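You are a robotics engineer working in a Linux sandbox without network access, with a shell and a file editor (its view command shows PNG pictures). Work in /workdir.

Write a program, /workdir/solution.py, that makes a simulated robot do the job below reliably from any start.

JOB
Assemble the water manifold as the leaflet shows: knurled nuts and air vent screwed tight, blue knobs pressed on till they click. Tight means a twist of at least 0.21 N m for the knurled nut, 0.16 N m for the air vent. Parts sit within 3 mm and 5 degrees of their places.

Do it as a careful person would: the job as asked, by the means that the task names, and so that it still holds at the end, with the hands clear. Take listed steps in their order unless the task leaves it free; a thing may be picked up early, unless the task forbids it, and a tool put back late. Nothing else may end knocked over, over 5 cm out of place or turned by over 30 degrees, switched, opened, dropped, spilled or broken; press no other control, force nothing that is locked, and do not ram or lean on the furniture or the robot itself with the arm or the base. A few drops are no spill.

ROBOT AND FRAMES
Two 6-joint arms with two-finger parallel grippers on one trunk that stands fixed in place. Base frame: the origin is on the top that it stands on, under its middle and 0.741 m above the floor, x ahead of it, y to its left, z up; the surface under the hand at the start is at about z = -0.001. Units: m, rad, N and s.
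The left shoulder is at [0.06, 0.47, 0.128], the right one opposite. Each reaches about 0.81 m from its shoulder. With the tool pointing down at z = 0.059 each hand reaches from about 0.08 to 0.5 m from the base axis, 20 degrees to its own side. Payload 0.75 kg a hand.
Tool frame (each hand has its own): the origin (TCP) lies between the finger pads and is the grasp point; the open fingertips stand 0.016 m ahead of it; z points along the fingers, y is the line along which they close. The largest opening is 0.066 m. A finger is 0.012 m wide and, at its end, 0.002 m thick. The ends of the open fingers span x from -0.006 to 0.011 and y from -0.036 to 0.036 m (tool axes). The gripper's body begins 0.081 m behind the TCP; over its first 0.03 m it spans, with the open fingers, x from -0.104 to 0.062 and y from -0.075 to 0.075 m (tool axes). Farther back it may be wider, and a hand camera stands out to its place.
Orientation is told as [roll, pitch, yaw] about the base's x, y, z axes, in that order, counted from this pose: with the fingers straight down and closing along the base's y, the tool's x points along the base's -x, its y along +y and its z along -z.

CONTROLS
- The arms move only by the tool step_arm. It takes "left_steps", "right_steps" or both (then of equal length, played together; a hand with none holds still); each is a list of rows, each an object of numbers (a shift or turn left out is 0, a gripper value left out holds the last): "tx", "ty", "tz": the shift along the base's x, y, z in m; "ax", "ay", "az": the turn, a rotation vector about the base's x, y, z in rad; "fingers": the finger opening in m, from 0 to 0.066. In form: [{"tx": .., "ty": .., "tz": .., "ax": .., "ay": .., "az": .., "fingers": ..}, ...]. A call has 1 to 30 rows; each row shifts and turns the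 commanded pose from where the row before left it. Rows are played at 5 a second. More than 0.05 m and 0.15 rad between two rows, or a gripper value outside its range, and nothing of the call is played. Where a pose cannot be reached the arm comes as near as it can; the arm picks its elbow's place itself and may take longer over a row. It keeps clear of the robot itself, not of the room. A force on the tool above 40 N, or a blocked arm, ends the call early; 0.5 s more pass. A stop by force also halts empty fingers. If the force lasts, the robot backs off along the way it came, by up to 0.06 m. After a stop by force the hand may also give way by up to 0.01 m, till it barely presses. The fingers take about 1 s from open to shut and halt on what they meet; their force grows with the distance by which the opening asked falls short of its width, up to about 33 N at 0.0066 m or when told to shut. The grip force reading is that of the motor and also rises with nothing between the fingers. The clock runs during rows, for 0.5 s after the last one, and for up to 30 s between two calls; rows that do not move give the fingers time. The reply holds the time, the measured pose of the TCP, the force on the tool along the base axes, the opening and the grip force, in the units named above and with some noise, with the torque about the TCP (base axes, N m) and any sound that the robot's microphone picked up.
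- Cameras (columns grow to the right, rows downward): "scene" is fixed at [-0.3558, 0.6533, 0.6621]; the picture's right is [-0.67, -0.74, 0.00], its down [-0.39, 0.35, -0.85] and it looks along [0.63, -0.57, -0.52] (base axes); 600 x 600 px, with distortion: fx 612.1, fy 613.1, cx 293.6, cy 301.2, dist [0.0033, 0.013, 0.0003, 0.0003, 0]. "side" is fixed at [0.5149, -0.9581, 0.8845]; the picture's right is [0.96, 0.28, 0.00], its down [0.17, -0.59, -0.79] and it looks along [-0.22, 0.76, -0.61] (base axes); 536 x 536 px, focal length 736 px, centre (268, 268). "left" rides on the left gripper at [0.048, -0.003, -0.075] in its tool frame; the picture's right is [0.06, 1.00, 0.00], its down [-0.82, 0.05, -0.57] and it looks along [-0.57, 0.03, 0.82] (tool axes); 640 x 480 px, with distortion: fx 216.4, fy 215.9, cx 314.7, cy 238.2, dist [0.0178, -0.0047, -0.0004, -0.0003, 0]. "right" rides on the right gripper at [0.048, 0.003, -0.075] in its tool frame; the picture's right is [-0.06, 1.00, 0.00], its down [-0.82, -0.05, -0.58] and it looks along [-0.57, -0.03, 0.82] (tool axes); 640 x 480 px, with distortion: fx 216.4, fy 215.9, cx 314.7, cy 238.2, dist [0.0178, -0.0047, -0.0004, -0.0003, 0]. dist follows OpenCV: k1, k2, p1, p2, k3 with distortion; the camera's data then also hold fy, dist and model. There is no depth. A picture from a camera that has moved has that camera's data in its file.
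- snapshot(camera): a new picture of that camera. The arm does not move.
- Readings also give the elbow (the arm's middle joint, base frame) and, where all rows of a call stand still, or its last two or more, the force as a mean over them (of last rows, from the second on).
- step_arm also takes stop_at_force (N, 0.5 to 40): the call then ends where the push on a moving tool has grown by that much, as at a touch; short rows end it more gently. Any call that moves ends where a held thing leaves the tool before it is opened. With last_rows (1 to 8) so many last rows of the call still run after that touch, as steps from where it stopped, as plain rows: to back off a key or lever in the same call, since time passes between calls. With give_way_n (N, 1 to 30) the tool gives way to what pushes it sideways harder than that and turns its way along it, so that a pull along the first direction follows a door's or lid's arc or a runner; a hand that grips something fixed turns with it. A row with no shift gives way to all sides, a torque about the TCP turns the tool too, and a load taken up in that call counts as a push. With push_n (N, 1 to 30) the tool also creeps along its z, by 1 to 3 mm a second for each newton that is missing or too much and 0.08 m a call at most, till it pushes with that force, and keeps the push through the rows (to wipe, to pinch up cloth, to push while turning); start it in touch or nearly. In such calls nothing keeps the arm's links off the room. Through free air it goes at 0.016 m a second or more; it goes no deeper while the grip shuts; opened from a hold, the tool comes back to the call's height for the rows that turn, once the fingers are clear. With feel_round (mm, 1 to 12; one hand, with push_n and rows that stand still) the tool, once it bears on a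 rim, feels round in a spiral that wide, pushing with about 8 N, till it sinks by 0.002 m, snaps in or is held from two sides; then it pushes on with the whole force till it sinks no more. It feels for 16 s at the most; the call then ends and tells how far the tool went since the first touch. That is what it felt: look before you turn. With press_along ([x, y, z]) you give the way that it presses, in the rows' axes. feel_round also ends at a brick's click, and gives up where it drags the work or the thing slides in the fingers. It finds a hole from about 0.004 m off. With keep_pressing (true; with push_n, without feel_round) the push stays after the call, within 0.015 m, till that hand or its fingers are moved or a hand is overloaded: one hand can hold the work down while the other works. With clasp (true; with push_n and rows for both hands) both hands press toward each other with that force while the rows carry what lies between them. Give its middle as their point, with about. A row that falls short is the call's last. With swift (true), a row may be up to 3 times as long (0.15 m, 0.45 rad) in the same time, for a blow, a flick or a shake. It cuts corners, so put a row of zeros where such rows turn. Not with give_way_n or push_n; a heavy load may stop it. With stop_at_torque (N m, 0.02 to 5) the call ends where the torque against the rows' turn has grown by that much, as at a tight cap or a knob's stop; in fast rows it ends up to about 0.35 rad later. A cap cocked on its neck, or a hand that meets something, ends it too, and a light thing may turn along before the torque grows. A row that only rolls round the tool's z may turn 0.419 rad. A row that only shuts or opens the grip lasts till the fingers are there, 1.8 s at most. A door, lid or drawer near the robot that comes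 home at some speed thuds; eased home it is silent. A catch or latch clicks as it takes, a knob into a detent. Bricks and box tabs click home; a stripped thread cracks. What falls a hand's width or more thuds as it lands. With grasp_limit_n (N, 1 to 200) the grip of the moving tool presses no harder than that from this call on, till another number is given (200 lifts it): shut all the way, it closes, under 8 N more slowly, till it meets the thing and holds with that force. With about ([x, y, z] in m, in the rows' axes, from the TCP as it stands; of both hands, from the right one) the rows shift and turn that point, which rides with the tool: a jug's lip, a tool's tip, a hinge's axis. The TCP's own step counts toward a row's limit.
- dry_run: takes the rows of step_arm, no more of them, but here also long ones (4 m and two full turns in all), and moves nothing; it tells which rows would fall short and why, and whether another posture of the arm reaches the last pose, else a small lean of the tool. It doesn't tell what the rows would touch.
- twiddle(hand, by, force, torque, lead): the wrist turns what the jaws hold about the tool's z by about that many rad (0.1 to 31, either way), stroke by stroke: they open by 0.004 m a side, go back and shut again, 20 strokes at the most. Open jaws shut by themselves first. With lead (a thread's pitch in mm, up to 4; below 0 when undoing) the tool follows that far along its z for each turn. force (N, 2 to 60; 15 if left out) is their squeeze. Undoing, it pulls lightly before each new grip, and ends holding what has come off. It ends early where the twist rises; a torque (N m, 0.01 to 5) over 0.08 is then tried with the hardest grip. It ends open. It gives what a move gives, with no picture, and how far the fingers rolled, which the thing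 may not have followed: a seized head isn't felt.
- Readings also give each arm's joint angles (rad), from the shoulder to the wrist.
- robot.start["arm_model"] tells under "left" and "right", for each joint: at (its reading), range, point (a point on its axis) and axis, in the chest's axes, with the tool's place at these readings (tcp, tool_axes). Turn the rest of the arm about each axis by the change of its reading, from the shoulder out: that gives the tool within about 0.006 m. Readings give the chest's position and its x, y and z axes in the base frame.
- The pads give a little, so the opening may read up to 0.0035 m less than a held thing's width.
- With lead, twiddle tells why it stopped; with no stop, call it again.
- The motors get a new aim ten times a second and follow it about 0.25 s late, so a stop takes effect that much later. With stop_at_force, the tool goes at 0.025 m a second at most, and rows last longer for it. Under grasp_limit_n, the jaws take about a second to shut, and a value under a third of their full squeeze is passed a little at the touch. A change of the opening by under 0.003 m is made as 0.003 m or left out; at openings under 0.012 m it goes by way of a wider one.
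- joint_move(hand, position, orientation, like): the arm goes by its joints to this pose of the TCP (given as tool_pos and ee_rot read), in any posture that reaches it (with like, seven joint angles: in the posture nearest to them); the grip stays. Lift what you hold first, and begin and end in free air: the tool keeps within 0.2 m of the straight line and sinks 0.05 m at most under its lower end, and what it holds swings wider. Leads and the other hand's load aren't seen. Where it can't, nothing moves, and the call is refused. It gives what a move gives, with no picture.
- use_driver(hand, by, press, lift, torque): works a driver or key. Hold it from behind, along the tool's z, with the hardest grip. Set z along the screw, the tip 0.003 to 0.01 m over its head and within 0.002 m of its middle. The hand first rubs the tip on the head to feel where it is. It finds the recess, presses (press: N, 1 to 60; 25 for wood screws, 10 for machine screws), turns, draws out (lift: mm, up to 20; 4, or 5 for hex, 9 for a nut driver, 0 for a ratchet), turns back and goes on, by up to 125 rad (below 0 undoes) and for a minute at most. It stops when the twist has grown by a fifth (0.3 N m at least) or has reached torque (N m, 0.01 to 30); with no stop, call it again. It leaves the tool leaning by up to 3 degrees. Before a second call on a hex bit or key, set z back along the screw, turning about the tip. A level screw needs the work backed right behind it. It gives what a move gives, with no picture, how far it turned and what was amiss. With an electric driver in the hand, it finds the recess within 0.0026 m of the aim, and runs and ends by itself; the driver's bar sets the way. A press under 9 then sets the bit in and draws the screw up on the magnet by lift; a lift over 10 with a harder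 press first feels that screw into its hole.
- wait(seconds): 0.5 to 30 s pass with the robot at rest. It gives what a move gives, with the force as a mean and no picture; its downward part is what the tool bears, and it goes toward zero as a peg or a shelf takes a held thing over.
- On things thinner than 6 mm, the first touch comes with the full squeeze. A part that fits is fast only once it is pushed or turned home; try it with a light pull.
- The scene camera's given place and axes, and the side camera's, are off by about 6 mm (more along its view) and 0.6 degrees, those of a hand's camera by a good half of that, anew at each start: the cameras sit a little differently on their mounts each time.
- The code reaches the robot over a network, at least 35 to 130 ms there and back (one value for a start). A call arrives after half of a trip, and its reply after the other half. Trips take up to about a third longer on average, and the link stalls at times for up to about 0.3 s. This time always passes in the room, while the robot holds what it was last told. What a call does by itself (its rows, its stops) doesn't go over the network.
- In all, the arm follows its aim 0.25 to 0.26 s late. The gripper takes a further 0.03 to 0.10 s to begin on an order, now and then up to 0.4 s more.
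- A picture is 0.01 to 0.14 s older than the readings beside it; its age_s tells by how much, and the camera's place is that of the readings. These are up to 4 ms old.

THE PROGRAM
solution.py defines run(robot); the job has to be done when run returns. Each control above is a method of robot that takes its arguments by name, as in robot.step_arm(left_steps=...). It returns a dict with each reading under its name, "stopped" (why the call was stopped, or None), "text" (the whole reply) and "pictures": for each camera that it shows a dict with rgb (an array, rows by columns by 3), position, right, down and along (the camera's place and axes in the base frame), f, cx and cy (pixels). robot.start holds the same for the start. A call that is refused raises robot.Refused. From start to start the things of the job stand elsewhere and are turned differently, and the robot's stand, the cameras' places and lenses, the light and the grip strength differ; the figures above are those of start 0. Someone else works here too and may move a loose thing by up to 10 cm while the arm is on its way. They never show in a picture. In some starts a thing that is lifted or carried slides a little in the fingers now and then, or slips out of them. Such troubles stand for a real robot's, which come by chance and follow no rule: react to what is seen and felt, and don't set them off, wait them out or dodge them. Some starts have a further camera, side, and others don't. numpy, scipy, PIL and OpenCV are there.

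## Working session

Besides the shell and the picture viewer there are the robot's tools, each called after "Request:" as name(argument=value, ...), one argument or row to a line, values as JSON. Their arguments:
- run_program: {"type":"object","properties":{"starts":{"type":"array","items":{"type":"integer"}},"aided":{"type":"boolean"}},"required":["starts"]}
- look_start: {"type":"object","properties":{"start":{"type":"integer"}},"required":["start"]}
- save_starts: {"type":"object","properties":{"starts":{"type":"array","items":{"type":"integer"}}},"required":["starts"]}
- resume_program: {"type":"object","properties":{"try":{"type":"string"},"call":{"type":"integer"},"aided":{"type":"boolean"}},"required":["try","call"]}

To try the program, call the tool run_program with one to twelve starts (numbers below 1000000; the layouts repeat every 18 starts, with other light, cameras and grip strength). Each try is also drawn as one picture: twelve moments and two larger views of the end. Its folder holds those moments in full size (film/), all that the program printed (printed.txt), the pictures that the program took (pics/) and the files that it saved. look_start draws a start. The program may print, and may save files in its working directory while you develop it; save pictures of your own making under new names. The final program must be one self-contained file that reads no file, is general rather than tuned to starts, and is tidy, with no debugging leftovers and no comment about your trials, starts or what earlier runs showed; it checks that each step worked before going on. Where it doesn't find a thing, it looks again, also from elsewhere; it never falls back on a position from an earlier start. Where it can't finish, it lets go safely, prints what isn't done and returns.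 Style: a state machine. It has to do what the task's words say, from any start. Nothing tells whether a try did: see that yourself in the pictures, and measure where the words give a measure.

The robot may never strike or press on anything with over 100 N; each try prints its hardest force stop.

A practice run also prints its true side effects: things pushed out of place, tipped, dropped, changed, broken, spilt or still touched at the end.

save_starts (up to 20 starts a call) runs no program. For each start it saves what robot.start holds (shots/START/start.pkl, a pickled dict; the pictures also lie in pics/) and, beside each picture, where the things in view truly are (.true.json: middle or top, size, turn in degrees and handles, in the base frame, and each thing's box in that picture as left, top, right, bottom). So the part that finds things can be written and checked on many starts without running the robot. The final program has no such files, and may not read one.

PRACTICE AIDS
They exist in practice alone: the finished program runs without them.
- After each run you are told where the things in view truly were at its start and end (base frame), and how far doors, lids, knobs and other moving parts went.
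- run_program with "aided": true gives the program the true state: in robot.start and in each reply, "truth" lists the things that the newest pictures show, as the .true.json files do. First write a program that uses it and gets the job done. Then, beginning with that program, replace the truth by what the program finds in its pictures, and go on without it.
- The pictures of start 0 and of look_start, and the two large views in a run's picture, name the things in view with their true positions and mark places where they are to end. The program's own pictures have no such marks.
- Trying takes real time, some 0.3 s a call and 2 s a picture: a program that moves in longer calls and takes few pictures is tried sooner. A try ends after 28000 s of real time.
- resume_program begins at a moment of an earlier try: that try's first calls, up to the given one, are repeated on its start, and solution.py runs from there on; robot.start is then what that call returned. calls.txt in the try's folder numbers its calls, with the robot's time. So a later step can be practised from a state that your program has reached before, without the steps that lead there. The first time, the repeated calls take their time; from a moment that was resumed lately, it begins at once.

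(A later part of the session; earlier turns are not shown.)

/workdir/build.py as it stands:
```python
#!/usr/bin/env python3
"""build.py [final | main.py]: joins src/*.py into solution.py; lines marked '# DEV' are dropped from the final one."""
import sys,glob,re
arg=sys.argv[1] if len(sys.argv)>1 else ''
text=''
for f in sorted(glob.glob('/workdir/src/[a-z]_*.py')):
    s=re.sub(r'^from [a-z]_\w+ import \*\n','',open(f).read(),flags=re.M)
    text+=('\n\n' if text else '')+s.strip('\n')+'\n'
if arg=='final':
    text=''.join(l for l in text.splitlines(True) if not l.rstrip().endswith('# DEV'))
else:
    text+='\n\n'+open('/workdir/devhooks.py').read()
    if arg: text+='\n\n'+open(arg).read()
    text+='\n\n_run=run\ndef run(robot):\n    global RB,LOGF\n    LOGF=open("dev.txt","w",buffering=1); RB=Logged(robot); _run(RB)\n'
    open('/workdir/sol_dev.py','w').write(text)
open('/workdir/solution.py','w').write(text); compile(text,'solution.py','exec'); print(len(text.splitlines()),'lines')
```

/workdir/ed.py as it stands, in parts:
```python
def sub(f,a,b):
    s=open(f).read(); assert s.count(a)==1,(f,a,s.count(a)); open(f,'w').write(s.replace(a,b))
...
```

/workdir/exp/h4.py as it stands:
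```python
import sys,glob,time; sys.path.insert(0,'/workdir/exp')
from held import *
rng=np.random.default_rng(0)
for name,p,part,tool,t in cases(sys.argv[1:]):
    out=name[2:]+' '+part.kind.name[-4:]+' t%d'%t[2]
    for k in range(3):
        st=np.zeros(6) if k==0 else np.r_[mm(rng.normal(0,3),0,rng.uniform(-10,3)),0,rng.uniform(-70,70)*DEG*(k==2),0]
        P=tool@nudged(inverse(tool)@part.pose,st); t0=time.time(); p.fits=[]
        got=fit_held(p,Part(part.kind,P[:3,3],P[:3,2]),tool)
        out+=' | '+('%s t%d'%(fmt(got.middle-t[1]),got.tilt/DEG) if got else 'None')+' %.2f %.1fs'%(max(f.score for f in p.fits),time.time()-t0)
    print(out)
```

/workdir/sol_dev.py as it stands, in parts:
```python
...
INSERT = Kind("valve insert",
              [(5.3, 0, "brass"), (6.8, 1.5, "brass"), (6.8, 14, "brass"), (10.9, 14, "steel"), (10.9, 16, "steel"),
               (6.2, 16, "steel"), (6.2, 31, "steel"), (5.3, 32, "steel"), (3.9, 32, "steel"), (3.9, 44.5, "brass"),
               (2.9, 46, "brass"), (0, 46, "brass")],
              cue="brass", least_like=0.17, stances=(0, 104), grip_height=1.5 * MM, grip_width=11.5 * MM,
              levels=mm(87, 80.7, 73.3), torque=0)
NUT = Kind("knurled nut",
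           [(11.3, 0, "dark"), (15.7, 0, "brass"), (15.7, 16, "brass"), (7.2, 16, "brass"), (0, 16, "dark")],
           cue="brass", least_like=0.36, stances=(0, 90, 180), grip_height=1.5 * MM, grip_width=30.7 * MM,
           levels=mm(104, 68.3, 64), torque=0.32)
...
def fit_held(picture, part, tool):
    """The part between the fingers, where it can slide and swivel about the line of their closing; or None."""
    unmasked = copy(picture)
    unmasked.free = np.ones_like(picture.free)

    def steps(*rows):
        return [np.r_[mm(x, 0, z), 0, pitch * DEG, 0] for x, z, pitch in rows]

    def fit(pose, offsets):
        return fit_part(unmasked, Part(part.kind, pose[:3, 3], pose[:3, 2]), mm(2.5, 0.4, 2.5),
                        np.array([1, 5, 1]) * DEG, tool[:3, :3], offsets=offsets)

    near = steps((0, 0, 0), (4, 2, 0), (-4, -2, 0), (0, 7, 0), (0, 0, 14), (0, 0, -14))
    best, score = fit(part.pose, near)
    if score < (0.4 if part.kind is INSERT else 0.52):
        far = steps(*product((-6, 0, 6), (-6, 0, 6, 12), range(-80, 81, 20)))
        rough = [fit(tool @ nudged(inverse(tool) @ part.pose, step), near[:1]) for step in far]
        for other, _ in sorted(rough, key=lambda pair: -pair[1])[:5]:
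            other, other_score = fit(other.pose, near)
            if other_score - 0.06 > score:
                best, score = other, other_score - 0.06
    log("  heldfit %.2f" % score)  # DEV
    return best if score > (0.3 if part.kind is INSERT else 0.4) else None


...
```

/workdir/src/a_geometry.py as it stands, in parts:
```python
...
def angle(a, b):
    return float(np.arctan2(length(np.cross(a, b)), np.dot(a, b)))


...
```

```bash
cd /workdir && cat src/a_geometry.py src/c_vision.py; cat ed.py
```

```text
from copy import copy
from dataclasses import dataclass
from enum import Enum, auto
from functools import cached_property
from itertools import product

import cv2
import numpy as np
from scipy.spatial.transform import Rotation

MM = 1e-3
DEG = np.pi / 180
EX, EY, EZ = np.eye(3)


# ---------------------------------------------------------------- poses

def unit(v):
    v = np.asarray(v, float)
    return v / np.maximum(np.linalg.norm(v, axis=-1, keepdims=True), 1e-12)


def length(v):
    return float(np.linalg.norm(v))


def turn(rotvec):
    rotvec = np.asarray(rotvec, float)
    return Rotation.from_rotvec(rotvec.reshape(-1, 3)).as_matrix().reshape(rotvec.shape + (3,))


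def spin(axis, by):
    """The pose, or the poses, turned about the axis by that much."""
    return frame(turn(np.multiply.outer(by, axis)))


def turn_of(matrix):
    return Rotation.from_matrix(matrix).as_rotvec()


def swing(a, b):
    """The shortest rotation that takes direction a to direction b."""
    axis = np.cross(a, b)
    return turn(unit(axis) * np.arctan2(length(axis), np.dot(a, b)))


def angle(a, b):
    return float(np.arctan2(length(np.cross(a, b)), np.dot(a, b)))


def angle_about(axis, a, b):
    """The turn about the axis that takes direction a toward direction b."""
    return np.arctan2(np.cross(a, b) @ axis, (a * b).sum(-1) - (a @ axis) * (b @ axis))


def wrap(a):
    return (a + np.pi) % (2 * np.pi) - np.pi


def frame(rotation=np.eye(3), origin=(0, 0, 0)):
    """A pose, or an array of poses."""
    pose = np.zeros(np.broadcast_shapes(np.shape(rotation)[:-2], np.shape(origin)[:-1]) + (4, 4))
    pose[..., :3, :3], pose[..., :3, 3], pose[..., 3, 3] = rotation, origin, 1
    return pose


def frames_along(axes, hints):
    """Rotations whose z is the axis and whose x leans toward the hint."""
    y = unit(np.cross(axes, hints + np.array([1e-6, 2e-6, 0])))
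    return np.stack([np.cross(y, axes), y, axes + 0 * y], -1)


def inverse(pose):
    return np.linalg.inv(pose)


def carry(pose, points):
    return np.asarray(points) @ pose[:3, :3].T + pose[:3, 3]


def shifted(pose, shift):
    return frame(origin=shift) @ pose


def nudged(pose, step):
    """The pose shifted by step[:3] and turned about its own origin by step[3:]."""
    return frame(turn(step[3:]) @ pose[:3, :3], pose[:3, 3] + step[:3])


def gap(start, end):
    """The step that nudges one pose onto another."""
    return np.r_[end[:3, 3] - start[:3, 3], turn_of(end[:3, :3] @ start[:3, :3].T)]


# ---------------------------------------------------------------- shapes

class Shape:
    """Edges (lines, circles, outlines of cylinders) and the cylinders that can hide them."""

    def __init__(self):
        self.lines, self.circles, self.walls, self.solids = [], [], [], []

    def line(self, a, b, facing=(0, 0, 0), weight=1.0):
        self.lines.append((np.array(a, float), np.array(b, float), np.array(facing, float), weight))

    def circle(self, centre, axis, radius, weight=1.0):
        self.circles.append((np.array(centre, float), np.array(axis, float), radius, weight))

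    def cylinder(self, a, b, radius, rims=(1.0, 1.0), wall=1.0):
        a, b = np.array(a, float), np.array(b, float)
        self.solids.append((a, b, radius))
        if wall:
            self.walls.append((a, b, radius, wall))
        for end, weight in zip((a, b), rims):
            if weight:
                self.circle(end, unit(b - a), radius, weight)

    def solids_at(self, pose):
        return [(carry(pose, a), carry(pose, b), r) for a, b, r in self.solids]

    def joined(self, other, pose):
        """This shape together with a round one at that pose."""
        shape = copy(self)
        shape.circles = self.circles + [(carry(pose, c), pose[:3, :3] @ axis, r, w) for c, axis, r, w in other.circles]
        shape.walls = self.walls + [(carry(pose, a), carry(pose, b), r, w) for a, b, r, w in other.walls]
        shape.solids = self.solids + other.solids_at(pose)
        return shape

    def edges(self, eye, pitch, others=()):
        """Points, tangents and weights of the edges seen from the eye, about pitch rad apart."""
        segments = [(a, b, w) for a, b, facing, w in self.lines if np.dot(eye - a, facing) >= 0]
        for a, b, radius, w in self.walls:
            axis = unit(b - a)
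            out = eye - a - axis * np.dot(eye - a, axis)
            if length(out) > 1.02 * radius:
                c = radius / length(out)
                for sign in (-1, 1):
                    offset = radius * (c * unit(out) + sign * np.sqrt(1 - c * c) * np.cross(axis, unit(out)))
                    segments.append((a + offset, b + offset, w))
        points, tangents, weights = [], [], []
        for a, b, w in segments:
            n = max(1, round(angle(a - eye, b - eye) / pitch))
            points.append(a + np.outer((np.arange(n) + 0.5) / n, b - a))
            tangents.append(np.tile(unit(b - a), (n, 1)))
            weights.append(np.full(n, w))
        for centre, axis, radius, w in self.circles:
            n = int(np.clip(2 * np.pi * radius / length(centre - eye) / pitch, 8, 160))
            t = np.arange(n) * 2 * np.pi / n
            spokes = np.c_[np.cos(t), np.sin(t)] @ swing(EZ, axis)[:, :2].T
            points.append(centre + radius * spokes)
            tangents.append(np.cross(axis, spokes))
            weights.append(np.full(n, w))
        points, tangents, weights = map(np.concatenate, (points, tangents, weights))
        seen = ~hidden(points, eye, self.solids, -0.15 * MM) & ~hidden(points, eye, others, 1.5 * MM)
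        return points[seen], tangents[seen], weights[seen]


def hull_of(solid, margin=0.0):
    """Points on both rims of a cylinder that is grown by the margin."""
    a, b, radius = solid
    axis, t = unit(b - a), np.arange(16) * np.pi / 8
    rim = (radius + margin) * np.c_[np.cos(t), np.sin(t)] @ frames_along(axis, EX)[:, :2].T
    return np.vstack([a - margin * axis + rim, b + margin * axis + rim])


def hidden(points, eye, solids, margin):
    """Which points lie in or behind one of the cylinders, each grown by the margin."""
    if not len(solids):
        return np.zeros(len(points), bool)
    a, b, radius = (np.array(column) for column in zip(*solids))
    axis, height = unit(b - a), np.linalg.norm(b - a, axis=1)
    start, ray = eye - a, points - eye
    start_along, ray_along = (start * axis).sum(1), ray @ axis.T + 1e-12
    qa = np.maximum((ray * ray).sum(1)[:, None] - ray_along ** 2, 1e-14)
    qb = ray @ start.T - ray_along * start_along
    qc = (start * start).sum(1) - start_along ** 2 - (radius + margin) ** 2
    root = np.sqrt(np.maximum(qb * qb - qa * qc, 0))
    ends = (-margin - start_along) / ray_along, (height + margin - start_along) / ray_along
    enter = np.maximum(np.maximum((-qb - root) / qa, np.minimum(*ends)), 0)
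    leave = np.minimum(np.minimum((-qb + root) / qa, np.maximum(*ends)), 1)
    return (enter < leave).any(1)
from b_things import *


# ---------------------------------------------------------------- pictures

class Picture:
    """One picture with its lens; points are given in the camera's own frame."""

    def __init__(self, data):
        self.rgb = np.asarray(data["rgb"], np.float32) / 255
        self.height, self.width = self.rgb.shape[:2]
        self.focal = np.array([data["f"], data.get("fy", data["f"])], float)
        self.centre = np.array([data["cx"], data["cy"]], float) - 0.4
        self.dist = np.array(data.get("dist", np.zeros(5)), float)
        axes = Rotation.from_matrix(np.c_[data["right"], data["down"], data["along"]]).as_matrix()
        self.told = frame(axes, data["position"])
        self.free = np.ones(self.rgb.shape[:2], np.float32)
        self.smooth = cv2.GaussianBlur(self.rgb, (0, 0), 0.7)
        self.contrast = self.smooth @ np.float32([[0.3, 0.6, 0.1], [0.5, -0.5, 0], [0.45, 0.45, -0.9]]).T

    def project(self, points):
        depth = np.maximum(points[..., 2], 1e-3)
        x, y = points[..., 0] / depth, points[..., 1] / depth
        k1, k2, p1, p2 = self.dist[:4]
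        rr = np.minimum(x * x + y * y, 4.5)
        gain = 1 + k1 * rr + k2 * rr * rr + np.clip(2 * p1 * y + 2 * p2 * x, -0.02, 0.02)
        return np.stack([x * gain + p2 * rr, y * gain + p1 * rr], -1) * self.focal + self.centre

    def rays(self, pixels):
        pixels = np.asarray(pixels, float)
        rays = np.concatenate([(pixels - self.centre) / self.focal, np.ones(pixels.shape[:-1] + (1,))], -1)
        for _ in range(4):
            rays[..., :2] += (pixels - self.project(rays)) / self.focal
        return rays

    def outside(self, hulls, margin):
        """A map that is 0 where these convex bodies show, or within that many pixels, and 1 elsewhere."""
        covered = np.zeros(self.free.shape, np.uint8)
        for hull in hulls:
            if hull[:, 2].min() > 0:
                cv2.fillConvexPoly(covered, cv2.convexHull(np.round(self.project(hull)).astype(np.int32)), 1)
        return np.float32(1) - cv2.dilate(covered, np.ones((2 * margin + 1,) * 2))

    @staticmethod
    def sample(image, pixels):
        """The image's values at the pixels, zero outside of it."""
        flat = np.clip(pixels, -9, 9999).astype(np.float32).reshape(-1, 2)
        padded = np.zeros(((len(flat) // 512 + 1) * 512, 2), np.float32)
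        padded[:len(flat)] = flat
        values = cv2.remap(image, padded.reshape(-1, 512, 2), None, cv2.INTER_LINEAR)
        return values.reshape((-1,) + image.shape[2:])[:len(flat)].reshape(pixels.shape[:-1] + image.shape[2:])

    @cached_property
    def colours(self):
        """Maps from 0 to 1 of how brassy, blue, red, colourless, light and grey each pixel is."""
        rgb = cv2.GaussianBlur(self.rgb, (0, 0), 1.0)
        few = rgb[::4, ::4].reshape(-1, 3)
        middling = np.vstack([few[(few.min(1) > 0.15) & (few.max(1) < 0.97)], np.ones(3, np.float32)])
        rgb = rgb / np.median(middling / middling[:, 1:2], axis=0) / np.float32(np.percentile(few[:, 1], 95))
        r, g, b = cv2.split(rgb)
        top, low = rgb.max(2) + 0.06, rgb.min(2)
        plain = 1 - ramp(1 - (low + 0.06) / top, 0.25, 0.4)
        return {"brass": ramp((np.minimum(r, 1.5 * g) - b) / top, 0.15, 0.35) * ramp((g - b) / top, 0.04, 0.14),
                "blue": ramp((b - r) / top, 0.25, 0.4) * ramp((b - g) / top, 0.06, 0.16),
                "red": ramp((r - g) / top, 0.2, 0.35) * (1 - ramp((g - b) / top, 0.06, 0.16)),
                "plain": plain, "light": plain * ramp(g, 0.62, 0.8),
                "grey": plain * ramp(g, 0.12, 0.22) * (1 - ramp(g, 0.62, 0.8))}

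    def steps_across(self, pixels, normals, reach, keep=3):
        """Offsets and strengths of the strongest colour steps along each normal."""
        offsets = np.arange(-reach - 1.5, reach + 1.6, 0.5)
        line = pixels[:, None] + offsets[:, None] * normals[:, None]
        along = (normals[:, ::-1] * [1, -1])[:, None]
        profile = sum(self.sample(self.contrast, line + k * along) for k in (-1, 0, 1)) / 3
        slope = np.linalg.norm(profile[:, 2:] - profile[:, :-2], axis=2)
        before, here, after = slope[:, :-2], slope[:, 1:-1], slope[:, 2:]
        usable = self.sample(self.free, line[:, 2:-2]) > 0.99
        peaks = np.where((here > before) & (here >= after) & usable, here, 0)
        place = offsets[2:-2] + 0.25 * np.clip((after - before) / np.maximum(2 * here - before - after, 1e-9), -1, 1)
        best = np.argsort(-peaks, axis=1)[:, :keep]
        return np.take_along_axis(place, best, 1), np.take_along_axis(peaks, best, 1)


def ramp(x, low, high):
    return np.clip((x - low) / (high - low), 0, 1)


class Match:
    """The edges of a shape at a pose in the camera's frame, with the picture's steps near them."""

    def __init__(self, picture, shape, pose, reach, others=(), spacing=3.0):
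        back = inverse(pose)
        others = [(carry(back, a), carry(back, b), r) for a, b, r in others]
        local, tangents, weights = shape.edges(back[:3, 3], spacing / picture.focal[0], others)
        points = carry(pose, local)
        pixels = picture.project(points)
        usable = (picture.sample(picture.free, pixels) > 0.99) & (points[:, 2] > 0.01)
        usable &= (pixels > 3).all(1) & (pixels < [picture.width - 4, picture.height - 4]).all(1)
        self.local, self.points = local[usable], points[usable]
        self.pixels, self.weights = pixels[usable], weights[usable]
        slopes = np.stack([picture.project(self.points + 1e-6 * e) - self.pixels for e in np.eye(3)], -1) * 1e6
        way = unit(np.einsum("nij,nj->ni", slopes, tangents[usable] @ pose[:3, :3].T))
        self.normals = way[:, ::-1] * [1, -1]
        self.pull = np.einsum("ni,nij->nj", self.normals, slopes)
        self.offsets, strength = picture.steps_across(self.pixels, self.normals, reach)
        self.belief = ramp(strength, 0.012, 0.07)

    def rates(self, pivot):
        """Pixels that each edge moves for a shift, and for a turn about the pivot."""
        return np.c_[self.pull, np.cross(self.points - pivot, self.pull)]

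    def nearest(self, moved, blur):
        """The likeliest step for each edge after it moved, and how well it agrees."""
        fit = self.belief * np.exp(-0.5 * ((self.offsets - moved[:, None]) / blur) ** 2)
        rows, best = np.arange(len(fit)), fit.argmax(1)
        return self.offsets[rows, best], fit[rows, best]


class Fit:
    """Fits a shape's pose in the camera's frame to a picture's edges.

    The guess is believed with the given information matrix, which counts shifts and turns about the
    pivot in the camera's axes.
    """

    def __init__(self, picture, shape, guess, information, pivot, others=(), start=None,
                 reaches=(8, 4, 2), spacing=3.0):
        base = frame(origin=pivot)
        relative = inverse(base) @ guess
        step = np.zeros(6) if start is None else gap(base, start @ inverse(relative))
        self.score, self.count, self.evidence = 0.0, 0, np.zeros((6, 6))
        for reach in reaches:
            self.match = match = Match(picture, shape, nudged(base, step) @ relative, reach, others, spacing)
            if len(match.pixels) < 8:
                self.score = 0.0
                break
            rates, change = match.rates(pivot + step[:3]), np.zeros(6)
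            for blur in np.geomspace(0.6 * reach, max(0.2 * reach, 0.55), 6):
                offsets, agree = match.nearest(rates @ change, blur)
                weighted = rates.T * (agree * match.weights / max(blur, 1.0) ** 2)
                self.evidence = weighted @ rates
                change = np.linalg.solve(self.evidence + information, weighted @ offsets - information @ step)
            step = step + change
            agree = match.nearest(rates @ change, 0.8)[1] * match.weights
            self.score, self.count = agree.sum() / match.weights.sum(), agree.sum()
        self.step, self.pose, self.surprise = step, nudged(base, step) @ relative, step @ information @ step


def bench_cues(colours, eye):
    """Points of the board's frame, each set with a map of how well a pixel suits it."""
    bar = [mm(-70 + x, y, 33) for y in range(-148, 150, 8) for x in (-8, 8)]
    bar += [port - mm(30, 0, 36) for port in VALVE_PORTS] * 4
    flat = mm(*[(x, y, 0) for x in np.linspace(-170, 170, 26) for y in np.linspace(-310, 310, 47)])
    flat = flat[~hidden(flat, eye, BAR.solids, 2 * MM)]
    beyond = (abs(flat[:, :2]) - BOARD_HALF).max(1)
    telling = (beyond > -25 * MM) | hidden(flat, eye, BAR.solids, 20 * MM)
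    return [(np.array(bar), 6 * colours["brass"] - 4.8),
            (flat[(beyond < 0) & telling], colours["grey"] - colours["light"] - colours["brass"] - 0.6),
            (flat[beyond > 0], colours["light"] - colours["grey"] - 0.6)]


def search_bench(picture, guess, spread, pivot, random):
    """The board's rough pose in the camera's frame, by colours, from a guess with that covariance."""
    cues = bench_cues(picture.colours, inverse(guess)[:3, 3])
    middle, scatter, information = np.zeros(6), spread, np.linalg.inv(spread)
    for blur in (8, 6, 5, 4, 3, 2, 2):
        steps = random.multivariate_normal(middle, scatter, 400)
        score = -0.5 * (steps @ information * steps).sum(1)
        for points, suits in cues:
            moved = (carry(guess, points) - pivot) @ turn(steps[:, 3:]).transpose(0, 2, 1) + pivot + steps[:, None, :3]
            score += picture.sample(cv2.GaussianBlur(suits * picture.free, (0, 0), blur), picture.project(moved)).sum(1)
        best = steps[np.argsort(-score)[:40]]
        scatter, middle = (best - middle).T @ (best - middle) / len(best), best.mean(0)
    return nudged(frame(origin=pivot), middle) @ frame(origin=-pivot) @ guess


def board_guesses(picture, camera):
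    """Rough poses of the board in the base frame, from the largest patch of brass before the robot."""
    grid = np.stack(np.meshgrid(np.arange(0.03, 0.5, 0.004), np.arange(-0.36, 0.36, 0.004), 0.04), -1)[:, :, 0]
    brass = picture.sample(picture.colours["brass"] * picture.free, picture.project(carry(inverse(camera), grid)))
    count, labels = cv2.connectedComponents(cv2.morphologyEx(np.uint8(brass > 0.5), cv2.MORPH_CLOSE, np.ones((6, 2))))
    if count < 2:
        return []
    patch = grid[labels == 1 + np.bincount(labels.ravel())[1:].argmax()]
    along = np.linalg.svd(patch - patch.mean(0), full_matrices=False)[2][0]
    turned = spin(EZ, angle_about(EZ, EY, along * np.sign(along[1])))
    x, y, _ = carry(inverse(turned), patch).T
    return [turned @ frame(origin=[np.median(x) - BAR_X, middle, 0])
            for middle in ((y.min() + y.max()) / 2, y.min() + BAR_HALF, y.max() - BAR_HALF)]


def spread_of(shift, tilt):
    """Covariance of a pose with these standard deviations (one value or three each)."""
    return np.diag(np.r_[np.broadcast_to(shift, 3), np.broadcast_to(tilt, 3)] ** 2)
def sub(f,a,b):
    s=open(f).read(); assert s.count(a)==1,(f,a,s.count(a)); open(f,'w').write(s.replace(a,b))
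def between(f,a,b,new):
    s=open(f).read(); i=s.index(a); j=s.index(b,i) if b else len(s); open(f,'w').write(s[:i]+new+s[j:])
A,B,C,D,E,F,G=['/workdir/src/'+n+'.py' for n in 'a_geometry b_things c_vision d_parts e_arm f_plan g_job'.split()]
```

```bash
cd /workdir && python3 - <<'E'
from ed import *
sub(D,'''    if score < (0.4 if part.kind is INSERT else 0.52):''','''    if score < {INSERT: 0.4, NUT: 0.68}.get(part.kind, 0.52):''')
sub(D,'''            if other_score - 0.06 > score:
                best, score = other, other_score - 0.06
''','''            other_score -= 0.04 + 0.03 * angle(other.axis, part.axis)
            if other_score > score:
                best, score = other, other_score
''')
E
python3 build.py && OMP_NUM_THREADS=1 timeout 500 python3 exp/h4.py 2>&1 | tail -30 | cut -c1-170
```

```text
1880 lines
```

```bash
cd /workdir && cat exp/h4.py exp/held.py | head -80
```

```text
import sys,glob,time; sys.path.insert(0,'/workdir/exp')
from held import *
rng=np.random.default_rng(0)
for name,p,part,tool,t in cases(sys.argv[1:]):
    out=name[2:]+' '+part.kind.name[-4:]+' t%d'%t[2]
    for k in range(3):
        st=np.zeros(6) if k==0 else np.r_[mm(rng.normal(0,3),0,rng.uniform(-10,3)),0,rng.uniform(-70,70)*DEG*(k==2),0]
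        P=tool@nudged(inverse(tool)@part.pose,st); t0=time.time(); p.fits=[]
        got=fit_held(p,Part(part.kind,P[:3,3],P[:3,2]),tool)
        out+=' | '+('%s t%d'%(fmt(got.middle-t[1]),got.tilt/DEG) if got else 'None')+' %.2f %.1fs'%(max(f.score for f in p.fits),time.time()-t0)
    print(out)
import sys,re; sys.path.insert(0,'/workdir/exp')
from off import *
sol_dev.QUIET=True
def cases(runs):
    for d in runs:
        d='/workdir/runs/'+d
        lines={}; kind=None
        for l in open(d+'/dev.txt'):
            m=re.match(r'\d+\s+move \w (.{6})',l)
            if m: kind=[k for k in KINDS if k.name[-6:]==m.group(1)][0]; pitch=float(re.search(r'pitch (-?\d+)',l).group(1))
            m=re.match(r'(\d+)\s+held ([\d.]+) \[(.*?)\] change \[(.*?)\]',l)
            if m: lines[int(m.group(1))]=(kind,pitch,(np.array(m.group(3).split(),float)-np.array(m.group(4).split(),float))*MM,l)
        notes={n:data for n,name,tag,data in ana.readlog(d) if name=='note' and tag=='cam'}
        st,shots=ana.shots(d); shots={s['n']:s for s in shots}
        for start,p in views(d):
            if p.n in lines:
                kind,pitch,mid,l=lines[p.n]; side,cam,mount=notes[p.n][:3]; tool=cam@inverse(mount)
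                axis=inverse(tool_on(kind,pitch*DEG))[:3,2]
                T=[t for t in truths(start,p.truth) if t[0] is kind]; part=Part(kind,mid,axis).moved(tool)
                t=min(T,key=lambda t:length(t[1]-part.middle))
                p.opening=shots[p.n]['state'][side+'_width']; p.mount=mount
                yield d[-11:]+' %d'%p.n,p,part,tool,t
if __name__=='__main__':
    ims=[]
    for name,p,part,tool,t in cases(['018_start18','018_start29','018_start20']):
        if part.kind is not INSERT: continue
        got,score=fit_held(p,part,tool)
        im=sketch(p,[],4,(270,140,360,240)); cv2.putText(im,name,(3,15),0,0.5,(0,0,255)); ims.append(im)
        ims.append(sketch(p,None,4,(270,140,360,240)))
    grid(ims[:16],4,'/workdir/v/a.png')
```

```bash
cd /workdir && OMP_NUM_THREADS=1 timeout 500 python3 exp/h4.py 021_start41 2>&1 | tail -24 | cut -c1-170
```

```text
1_start41 35 sert t0 | [0.2 -0.4 0.7] t0 0.48 0.1s | [-0.2 -0.4 2.1] t0 0.48 0.1s | [0.3 -0.4 0.6] t0 0.48 1.5s
1_start41 57 sert t0 | [-0.1 -0.4 -0.2] t0 0.49 0.1s | [-0.2 -0.4 -0.1] t0 0.49 0.1s | [-0.1 -0.3 -0.5] t0 0.50 1.4s
1_start41 81 sert t0 | [-0.7 0.1 0.4] t0 0.47 0.1s | [-0.7 0.1 0.6] t0 0.47 1.5s | [-0.4 0.2 -0.2] t1 0.46 0.1s
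1_start41 104 sert t0 | [-0.6 -0.1 0.4] t0 0.46 0.1s | [-0.9 -0.1 1.0] t0 0.46 0.1s | [-0.7 -0.1 0.6] t0 0.46 1.5s
1_start41 134  nut t1 | [-0.8 0.3 -0.5] t2 0.93 0.0s | [-0.8 0.3 -0.4] t2 0.93 0.0s | [-1.3 -1.4 -0.3] t21 0.83 0.0s
1_start41 153  nut t1 | [-1.4 0.1 -0.1] t0 0.86 0.0s | [-1.4 0.1 -0.0] t0 0.85 0.0s | [-1.4 0.1 -0.1] t0 0.86 0.8s
1_start41 203  nut t0 | [-0.4 0.3 0.5] t0 0.84 0.0s | [-0.4 0.3 0.5] t0 0.84 0.0s | [-0.4 0.3 0.5] t0 0.84 0.8s
1_start41 278  nut t0 | [-0.8 -0.3 -0.1] t0 0.82 0.0s | [-0.8 -0.3 -0.1] t0 0.82 0.0s | [-0.8 -0.3 -0.1] t0 0.82 0.0s
1_start41 334  nut t1 | [-0.3 1.0 0.5] t0 0.77 0.0s | [-0.4 1.0 0.5] t0 0.76 0.0s | [-0.4 1.0 0.5] t0 0.77 0.8s
1_start41 347  nut t54 | [1.1 1.5 -0.9] t50 0.64 0.9s | [1.1 1.5 -0.9] t50 0.64 0.9s | [1.0 1.5 -0.9] t129 0.66 0.9s
```

Request:
run_program(
  starts=[1,6,8,9,10,11,13,41],
  aided=true,
)

```text
start 1: the program ran to its end; ended at 1078 s after 514 calls; force stops 0; side effects: none; picture: runs/022_start1/film.png
truly, at the start (base frame, m): valve insert middle [0.161, 0.254, 0.021], turned -98.0 degrees; valve insert middle [0.185, 0.199, 0.021], turned -172.0 degrees; valve insert middle [0.22, 0.245, 0.021], turned -98.0 degrees; valve insert middle [0.246, 0.172, 0.021], turned 170.0 degrees; knurled nut middle [0.111, 0.23, 0.007], turned 86.0 degrees; valve knob middle [0.1, -0.23, 0.008], turned 173.0 degrees; knurled nut middle [0.368, -0.026, 0.007], turned 148.0 degrees; valve knob middle [0.035, -0.218, 0.007], turned -128.0 degrees; knurled nut middle [0.4, 0.216, 0.007], turned 69.0 degrees; valve knob middle [0.261, -0.109, 0.008], turned 89.0 degrees; knurled nut middle [0.382, 0.085, 0.007], turned -74.0 degrees; valve knob middle [0.248, -0.001,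 0.008], turned 147.0 degrees; air vent middle [0.193, -0.177, 0.014], turned 129.0 degrees; water manifold leaflet middle [0.563, 0.139, 0.123], turned -99.0 degrees; teal t-shirt middle [0.48, -0.228, 0.022], its own corners (two of the hem, then the upper outer ends) [[0.559, -0.235, -0.008], [0.486, -0.232, -0.008], [0.446, -0.123, -0.008], [0.523, -0.312, -0.008]], the middle of its top edge [0.4, -0.193, -0.004], 20% lying open; water manifold board middle [0.222, -0.013, -0.001], turned -98.0 degrees
truly, at the end (base frame, m): valve insert middle [0.169, 0.094, 0.072], turned -64.0 degrees; valve insert middle [0.151, -0.025, 0.072], turned -130.0 degrees; valve insert middle [0.16, 0.034, 0.072], turned -62.0 degrees; valve insert middle [0.141, -0.084, 0.072], turned 132.0 degrees; knurled nut middle [0.169, 0.094, 0.062], turned -178.0 degrees; valve knob middle [0.16, 0.034, 0.092], turned 59.0 degrees; knurled nut middle [0.141, -0.084, 0.062], turned 86.0 degrees; valve knob middle [0.141, -0.084, 0.092], turned 76.0 degrees; knurled nut middle [0.16, 0.035, 0.062], turned 122.0 degrees; valve knob middle [0.151, -0.025, 0.092], turned 3.0 degrees; knurled nut middle [0.15, -0.024, 0.062], turned -16.0 degrees; valve knob middle [0.169, 0.094, 0.092], turned 134.0 degrees; air vent middle [0.133, -0.139, 0.077], turned -154.0 degrees; folded teal t-shirt middle [0.402, -0.503, 0.026], turned 82.0 degrees; folded teal t-shirt middle [0.401, -0.497, 0.005], turned 81.0 degrees; linen tray middle [0.402, -0.5, -0.003], turned 82.0 degrees
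The manifold is assembled.

start 6: the program ran to its end; ended at 1386 s after 650 calls; force stops 0; side effects: none; picture: runs/022_start6/film.png
truly, at the start (base frame, m): valve insert middle [0.236, 0.239, 0.024], turned -33.0 degrees; valve insert middle [0.098, 0.225, 0.002], turned -88.0 degrees; valve insert middle [0.239, 0.162, 0.024], turned -10.0 degrees; valve insert middle [0.446, 0.077, 0.024], turned 62.0 degrees; knurled nut middle [0.319, 0.223, 0.009], turned 60.0 degrees; valve knob middle [0.215, -0.241, 0.01], turned -120.0 degrees; knurled nut middle [0.35, 0.094, 0.009], turned 167.0 degrees; valve knob middle [0.363, -0.267, 0.01], turned 148.0 degrees; knurled nut middle [0.46, 0.224, 0.006], turned -70.0 degrees; valve knob middle [0.345, -0.12, 0.01], turned -112.0 degrees; knurled nut middle [0.392, 0.188, 0.009], turned -98.0 degrees; valve knob middle [0.378, 0.042, 0.01], turned -178.0 degrees; air vent middle [0.071, -0.157, 0.008], turned 2.0 degrees; manifold bar middle [0.239, -0.024, 0.033], turned -88.0 degrees; water manifold board middle [0.309, -0.021, 0.001], turned -88.0 degrees; water manifold leaflet middle [0.62, 0.223, 0.126], turned -88.0 degrees
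truly, at the end (base frame, m): valve insert middle [0.238, 0.016, 0.074], turned 23.0 degrees; valve insert middle [0.236, 0.076, 0.074], turned 86.0 degrees; valve insert middle [0.24, -0.044, 0.074], turned 62.0 degrees; valve insert middle [0.242, -0.103, 0.074], turned -47.0 degrees; knurled nut middle [0.236, 0.076, 0.065], turned 106.0 degrees; valve knob middle [0.238, 0.016, 0.094], turned -113.0 degrees; knurled nut middle [0.24, -0.044, 0.065], turned -123.0 degrees; valve knob middle [0.24, -0.044, 0.094], turned 116.0 degrees; knurled nut middle [0.242, -0.104, 0.065], turned 33.0 degrees; valve knob middle [0.242, -0.103, 0.094], turned -106.0 degrees; knurled nut middle [0.238, 0.016, 0.065], turned -57.0 degrees; valve knob middle [0.236, 0.076, 0.094], turned -107.0 degrees; air vent middle [0.244, -0.16, 0.08], turned 154.0 degrees; folded teal t-shirt middle [0.576, -0.469, 0.028], turned 93.0 degrees; folded teal t-shirt middle [0.574, -0.464, 0.007], turned 91.0 degrees; linen tray middle [0.575, -0.466, -0.001], turned 92.0 degrees
approach: the knurled nut is not seen clearly
approach: the knurled nut is not seen clearly
The manifold is assembled.

start 8: the program ran to its end; ended at 1230 s after 672 calls; force stops 0; side effects: none; picture: runs/022_start8/film.png
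truly, at the start (base frame, m): valve insert middle [0.377, 0.233, 0.031], turned -115.0 degrees; valve insert middle [0.224, 0.218, 0.031], turned -130.0 degrees; valve insert middle [0.327, 0.264, 0.031], turned -103.0 degrees; valve insert middle [0.314, 0.208, 0.031], turned -103.0 degrees; knurled nut middle [0.442, 0.235, 0.016], turned 144.0 degrees; valve knob middle [0.092, -0.198, 0.014], turned -60.0 degrees; knurled nut middle [0.432, 0.046, 0.016], turned -116.0 degrees; valve knob middle [0.174, -0.211, 0.017], turned -136.0 degrees; knurled nut middle [0.517, 0.22, 0.014], turned -48.0 degrees; valve knob middle [0.419, -0.152, 0.017], turned 20.0 degrees; knurled nut middle [0.357, -0.019, 0.016], turned 134.0 degrees; valve knob middle [0.386, 0.12, 0.017], turned 77.0 degrees; air vent middle [0.262, -0.222, 0.023], turned 163.0 degrees; manifold bar middle [0.239, 0.022, 0.04], turned -103.0 degrees; water manifold board middle [0.308, 0.007, 0.008], turned -103.0 degrees; teal t-shirt middle [0.547, -0.229, 0.032], its own corners (two of the hem, then the upper outer ends) [[0.625, -0.243, 0.001], [0.553, -0.234, 0.001], [0.522, -0.122, 0.001], [0.582, -0.316, 0.001]], the middle of its top edge [0.47, -0.187, 0.005], 20% lying open
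truly, at the end (base frame, m): valve insert middle [0.236, 0.001, 0.081], turned -105.0 degrees; valve insert middle [0.266, 0.117, 0.081], turned -95.0 degrees; valve insert middle [0.251, 0.059, 0.081], turned -90.0 degrees; valve insert middle [0.22, -0.057, 0.081], turned -74.0 degrees; knurled nut middle [0.251, 0.059, 0.072], turned 169.0 degrees; valve knob middle [0.22, -0.057, 0.101], turned 149.0 degrees; knurled nut middle [0.22, -0.057, 0.072], turned 151.0 degrees; valve knob middle [0.251, 0.059, 0.101], turned -16.0 degrees; knurled nut middle [0.266, 0.117, 0.072], turned 132.0 degrees; valve knob middle [0.236, 0.001, 0.101], turned -52.0 degrees; knurled nut middle [0.235, 0.001, 0.072], turned -144.0 degrees; valve knob middle [0.266, 0.117, 0.101], turned 136.0 degrees; air vent middle [0.206, -0.111, 0.087], turned 5.0 degrees; folded teal t-shirt middle [0.446, -0.496, 0.035], turned 77.0 degrees; folded teal t-shirt middle [0.446, -0.491, 0.014], turned 76.0 degrees; linen tray middle [0.446, -0.493, 0.006], turned 77.0 degrees
pick: the fingers missed the knurled nut
approach: the air vent is not where it was
The manifold is assembled.

start 9: the program ran to its end; ended at 1095 s after 559 calls; force stops 0; side effects: none; picture: runs/022_start9/film.png
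truly, at the start (base frame, m): valve insert middle [0.087, 0.207, 0.023], turned 66.0 degrees; valve insert middle [0.079, 0.159, 0.015], turned -113.0 degrees; valve insert middle [0.211, 0.23, 0.023], turned 40.0 degrees; valve insert middle [0.202, 0.162, 0.023], turned -81.0 degrees; knurled nut middle [0.273, 0.204, 0.008], turned -81.0 degrees; valve knob middle [0.24, -0.279, 0.01], turned -81.0 degrees; knurled nut middle [0.245, 0.153, 0.008], turned -171.0 degrees; valve knob middle [0.35, -0.274, 0.01], turned -36.0 degrees; knurled nut middle [0.34, 0.213, 0.008], turned -130.0 degrees; valve knob middle [0.459, -0.186, 0.008], turned 59.0 degrees; knurled nut middle [0.36, 0.063, 0.008], turned 51.0 degrees; valve knob middle [0.327, 0.154, 0.01], turned -170.0 degrees; air vent middle [0.457, -0.261, 0.015], turned -71.0 degrees; manifold bar middle [0.205, -0.038, 0.032], turned -81.0 degrees; water manifold leaflet middle [0.54, 0.245, 0.125], turned -81.0 degrees; water manifold board middle [0.274, -0.025, 0.0], turned -81.0 degrees
truly, at the end (base frame, m): valve insert middle [0.189, 0.06, 0.073], turned 154.0 degrees; valve insert middle [0.208, -0.058, 0.073], turned -28.0 degrees; valve insert middle [0.199, 0.001, 0.073], turned 112.0 degrees; valve insert middle [0.217, -0.117, 0.073], turned -89.0 degrees; knurled nut middle [0.189, 0.061, 0.064], turned -13.0 degrees; valve knob middle [0.199, 0.001, 0.094], turned -126.0 degrees; knurled nut middle [0.217, -0.117, 0.064], turned 117.0 degrees; valve knob middle [0.208, -0.058, 0.094], turned -66.0 degrees; knurled nut middle [0.198, 0.001, 0.064], turned -73.0 degrees; valve knob middle [0.217, -0.117, 0.094], turned 87.0 degrees; knurled nut middle [0.208, -0.058, 0.064], turned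 110.0 degrees; valve knob middle [0.189, 0.06, 0.094], turned -106.0 degrees; air vent middle [0.225, -0.173, 0.079], turned -171.0 degrees; water manifold leaflet middle [0.54, 0.245, 0.125], turned -81.0 degrees; folded teal t-shirt middle [0.595, -0.436, 0.027], turned 100.0 degrees; folded teal t-shirt middle [0.593, -0.431, 0.006], turned 99.0 degrees
The manifold is assembled.

start 10: the program ran to its end; ended at 1264 s after 648 calls; force stops 0; side effects: none; picture: runs/022_start10/film.png
truly, at the start (base frame, m): valve insert middle [0.081, 0.2, 0.004], turned -38.0 degrees; valve insert middle [0.148, 0.262, 0.026], turned 96.0 degrees; valve insert middle [0.24, 0.329, 0.026], turned -87.0 degrees; valve insert middle [0.314, 0.094, 0.026], turned -109.0 degrees; knurled nut middle [0.303, 0.31, 0.011], turned -123.0 degrees; valve knob middle [0.141, -0.052, 0.01], turned -173.0 degrees; knurled nut middle [0.447, -0.05, 0.011], turned -89.0 degrees; valve knob middle [0.231, -0.124, 0.013], turned -43.0 degrees; knurled nut middle [0.385, 0.326, 0.011], turned -87.0 degrees; valve knob middle [0.445, -0.108, 0.013], turned -17.0 degrees; knurled nut middle [0.302, 0.216, 0.011], turned -140.0 degrees; valve knob middle [0.339, -0.008, 0.013], turned 36.0 degrees; air vent middle [0.163, -0.182, 0.018], turned -124.0 degrees; manifold bar middle [0.222, 0.072, 0.035], turned -87.0 degrees; water manifold board middle [0.292, 0.076, 0.003], turned -87.0 degrees; water manifold leaflet middle [0.57, 0.334, 0.128], turned -80.0 degrees
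truly, at the end (base frame, m): valve insert middle [0.219, 0.17, 0.076], turned 10.0 degrees; valve insert middle [0.224, 0.05, 0.076], turned 91.0 degrees; valve insert middle [0.221, 0.11, 0.076], turned -61.0 degrees; valve insert middle [0.226, -0.01, 0.076], turned -73.0 degrees; knurled nut middle [0.219, 0.17, 0.067], turned -104.0 degrees; valve knob middle [0.219, 0.17, 0.097], turned -21.0 degrees; knurled nut middle [0.226, -0.009, 0.067], turned 0.0 degrees; valve knob middle [0.224, 0.05, 0.097], turned 174.0 degrees; knurled nut middle [0.221, 0.111, 0.067], turned -35.0 degrees; valve knob middle [0.226, -0.01, 0.097], turned -32.0 degrees; knurled nut middle [0.224, 0.051, 0.067], turned 27.0 degrees; valve knob middle [0.221, 0.11, 0.097], turned -90.0 degrees; air vent middle [0.228, -0.065, 0.082], turned -12.0 degrees; water manifold leaflet middle [0.57, 0.334, 0.128], turned -80.0 degrees; folded teal t-shirt middle [0.565, -0.369, 0.03], turned 94.0 degrees; folded teal t-shirt middle [0.563, -0.364, 0.009], turned 92.0 degrees
choose: no knurled nut is in sight
approach: the valve knob is not where it was
The manifold is assembled.

start 11: the program ran to its end; ended at 1272 s after 617 calls; force stops 0; side effects: none; picture: runs/022_start11/film.png
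truly, at the start (base frame, m): valve insert middle [0.141, 0.209, 0.029], turned -132.0 degrees; valve insert middle [0.014, 0.178, 0.008], turned -40.0 degrees; valve insert middle [0.07, 0.048, 0.021], turned 91.0 degrees; valve insert middle [0.379, 0.084, 0.029], turned 123.0 degrees; knurled nut middle [0.266, 0.207, 0.015], turned 12.0 degrees; valve knob middle [0.121, -0.286, 0.016], turned -44.0 degrees; knurled nut middle [0.39, -0.095, 0.013], turned -106.0 degrees; valve knob middle [0.239, -0.264, 0.016], turned -26.0 degrees; knurled nut middle [0.385, 0.22, 0.012], turned 20.0 degrees; valve knob middle [0.283, -0.199, 0.016], turned 136.0 degrees; knurled nut middle [0.324, -0.048, 0.015], turned -14.0 degrees; valve knob middle [0.259, -0.013, 0.016], turned -115.0 degrees; air vent middle [0.432, -0.237, 0.014], turned -166.0 degrees; water manifold board middle [0.234, -0.03, 0.007], turned -89.0 degrees; manifold bar middle [0.164, -0.033, 0.039], turned -89.0 degrees; water manifold leaflet middle [0.523, 0.229, 0.131], turned -89.0 degrees
truly, at the end (base frame, m): valve insert middle [0.165, 0.007, 0.08], turned -98.0 degrees; valve insert middle [0.163, 0.067, 0.08], turned -21.0 degrees; valve insert middle [0.167, -0.112, 0.08], turned 79.0 degrees; valve insert middle [0.166, -0.053, 0.08], turned -149.0 degrees; knurled nut middle [0.163, 0.067, 0.071], turned 54.0 degrees; valve knob middle [0.121, -0.286, 0.016], turned -44.0 degrees; knurled nut middle [0.167, -0.113, 0.071], turned 101.0 degrees; valve knob middle [0.239, -0.265, 0.016], turned -26.0 degrees; knurled nut middle [0.164, 0.007, 0.071], turned -34.0 degrees; valve knob middle [0.283, -0.2, 0.016], turned 136.0 degrees; knurled nut middle [0.166, -0.053, 0.071],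 turned -79.0 degrees; valve knob middle [0.259, -0.013, 0.016], turned -115.0 degrees; air vent middle [0.432, -0.237, 0.014], turned -166.0 degrees; folded teal t-shirt middle [0.496, -0.482, 0.034], turned 92.0 degrees; folded teal t-shirt middle [0.494, -0.477, 0.013], turned 91.0 degrees; linen tray middle [0.495, -0.479, 0.005], turned 91.0 degrees
choose: no air vent is in sight
choose: no air vent is in sight
choose: no air vent is in sight
choose: no air vent is in sight
choose: no air vent is in sight
choose: no air vent is in sight
choose: no air vent is in sight
approach: the air vent is not where it was
choose: no air vent is in sight
Not done: the air vent at -136 mm along the bar.
Not done: the valve knob at +100 mm along the bar.
Not done: the valve knob at +40 mm along the bar.
Not done: the valve knob at -20 mm along the bar.
Not done: the valve knob at -80 mm along the bar.

start 13: the program ran to its end; ended at 1040 s after 514 calls; force stops 0; side effects: none; picture: runs/022_start13/film.png
truly, at the start (base frame, m): valve insert middle [0.112, 0.233, 0.003], turned 136.0 degrees; valve insert middle [0.245, 0.181, 0.025], turned -37.0 degrees; valve insert middle [0.223, 0.224, 0.025], turned 83.0 degrees; valve insert middle [0.357, 0.005, 0.025], turned 52.0 degrees; knurled nut middle [0.34, 0.227, 0.01], turned -163.0 degrees; valve knob middle [0.173, -0.201, 0.012], turned 136.0 degrees; knurled nut middle [0.366, -0.084, 0.01], turned -143.0 degrees; valve knob middle [0.319, -0.25, 0.012], turned -90.0 degrees; knurled nut middle [0.42, 0.241, 0.01], turned -90.0 degrees; valve knob middle [0.344, 0.12, 0.012], turned 47.0 degrees; knurled nut middle [0.419, 0.039, 0.01], turned 128.0 degrees; valve knob middle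 [0.424, -0.111, 0.012], turned -176.0 degrees; air vent middle [0.435, -0.255, 0.017], turned -53.0 degrees; manifold bar middle [0.247, -0.007, 0.034], turned -90.0 degrees; water manifold board middle [0.317, -0.005, 0.002], turned -90.0 degrees; water manifold leaflet middle [0.588, 0.196, 0.127], turned -89.0 degrees
truly, at the end (base frame, m): valve insert middle [0.247, 0.092, 0.076], turned -172.0 degrees; valve insert middle [0.247, -0.028, 0.076], turned 31.0 degrees; valve insert middle [0.247, 0.032, 0.076], turned 126.0 degrees; valve insert middle [0.247, -0.087, 0.076], turned 44.0 degrees; knurled nut middle [0.247, 0.092, 0.066], turned -127.0 degrees; valve knob middle [0.247, 0.032, 0.096], turned 135.0 degrees; knurled nut middle [0.246, -0.088, 0.066], turned -154.0 degrees; valve knob middle [0.247, -0.028, 0.096], turned -161.0 degrees; knurled nut middle [0.247, 0.032, 0.066], turned -28.0 degrees; valve knob middle [0.247, 0.092, 0.096], turned 122.0 degrees; knurled nut middle [0.247, -0.028, 0.066], turned 39.0 degrees; valve knob middle [0.247, -0.087, 0.096], turned 162.0 degrees; air vent middle [0.246, -0.144, 0.081], turned 170.0 degrees; folded teal t-shirt middle [0.57, -0.461, 0.03], turned 91.0 degrees; folded teal t-shirt middle [0.569, -0.456, 0.008], turned 90.0 degrees; linen tray middle [0.57, -0.458, 0.0], turned 90.0 degrees
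The manifold is assembled.

start 41: the program ran to its end; ended at 1033 s after 510 calls; force stops 0; side effects: none; picture: runs/022_start41/film.png
truly, at the start (base frame, m): valve insert middle [0.181, 0.317, 0.02], turned 38.0 degrees; valve insert middle [0.209, 0.257, 0.028], turned 122.0 degrees; valve insert middle [0.303, 0.319, 0.028], turned -90.0 degrees; valve insert middle [0.371, 0.126, 0.028], turned -132.0 degrees; knurled nut middle [0.392, 0.301, 0.013], turned 17.0 degrees; valve knob middle [0.259, -0.142, 0.014], turned 71.0 degrees; knurled nut middle [0.466, 0.184, 0.013], turned 36.0 degrees; valve knob middle [0.34, -0.181, 0.014], turned -90.0 degrees; knurled nut middle [0.506, 0.069, 0.009], turned -9.0 degrees; valve knob middle [0.361, 0.024, 0.014], turned -75.0 degrees; knurled nut middle [0.476, -0.087, 0.013], turned 52.0 degrees; valve knob middle [0.44, 0.085, 0.014], turned 93.0 degrees; air vent middle [0.425, -0.182, 0.031], turned -90.0 degrees; manifold bar middle [0.271, 0.063, 0.037], turned -90.0 degrees; water manifold board middle [0.341, 0.064, 0.005], turned -90.0 degrees; water manifold leaflet middle [0.651, 0.312, 0.129], turned -94.0 degrees
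truly, at the end (base frame, m): valve insert middle [0.272, 0.162, 0.078], turned 91.0 degrees; valve insert middle [0.271, 0.042, 0.078], turned 132.0 degrees; valve insert middle [0.272, 0.102, 0.078], turned -58.0 degrees; valve insert middle [0.27, -0.018, 0.078], turned -84.0 degrees; knurled nut middle [0.272, 0.163, 0.069], turned 50.0 degrees; valve knob middle [0.26, -0.143, 0.014], turned 71.0 degrees; knurled nut middle [0.271, 0.043, 0.069], turned 102.0 degrees; valve knob middle [0.34, -0.182, 0.014], turned -90.0 degrees; knurled nut middle [0.271, 0.103, 0.069], turned -84.0 degrees; valve knob middle [0.361, 0.024, 0.014], turned -75.0 degrees; knurled nut middle [0.27, -0.017, 0.069], turned -133.0 degrees; valve knob middle [0.441, 0.085, 0.014], turned 93.0 degrees; air vent middle [0.269, -0.073, 0.083], turned -117.0 degrees; folded teal t-shirt middle [0.589, -0.396, 0.032], turned 90.0 degrees; folded teal t-shirt middle [0.588, -0.39, 0.011], turned 89.0 degrees; manifold bar middle [0.271, 0.062, 0.037], turned -91.0 degrees
check: the air vent is not on its port
choose: no air vent is in sight
choose: no air vent is in sight
choose: no air vent is in sight
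choose: no air vent is in sight
choose: no air vent is in sight
choose: no air vent is in reach
choose: no air vent is in sight
choose: no air vent is in sight
Not done: the air vent at -136 mm along the bar.
Not done: the valve knob at +100 mm along the bar.
Not done: the valve knob at +40 mm along the bar.
Not done: the valve knob at -20 mm along the bar.
Not done: the valve knob at -80 mm along the bar.
```

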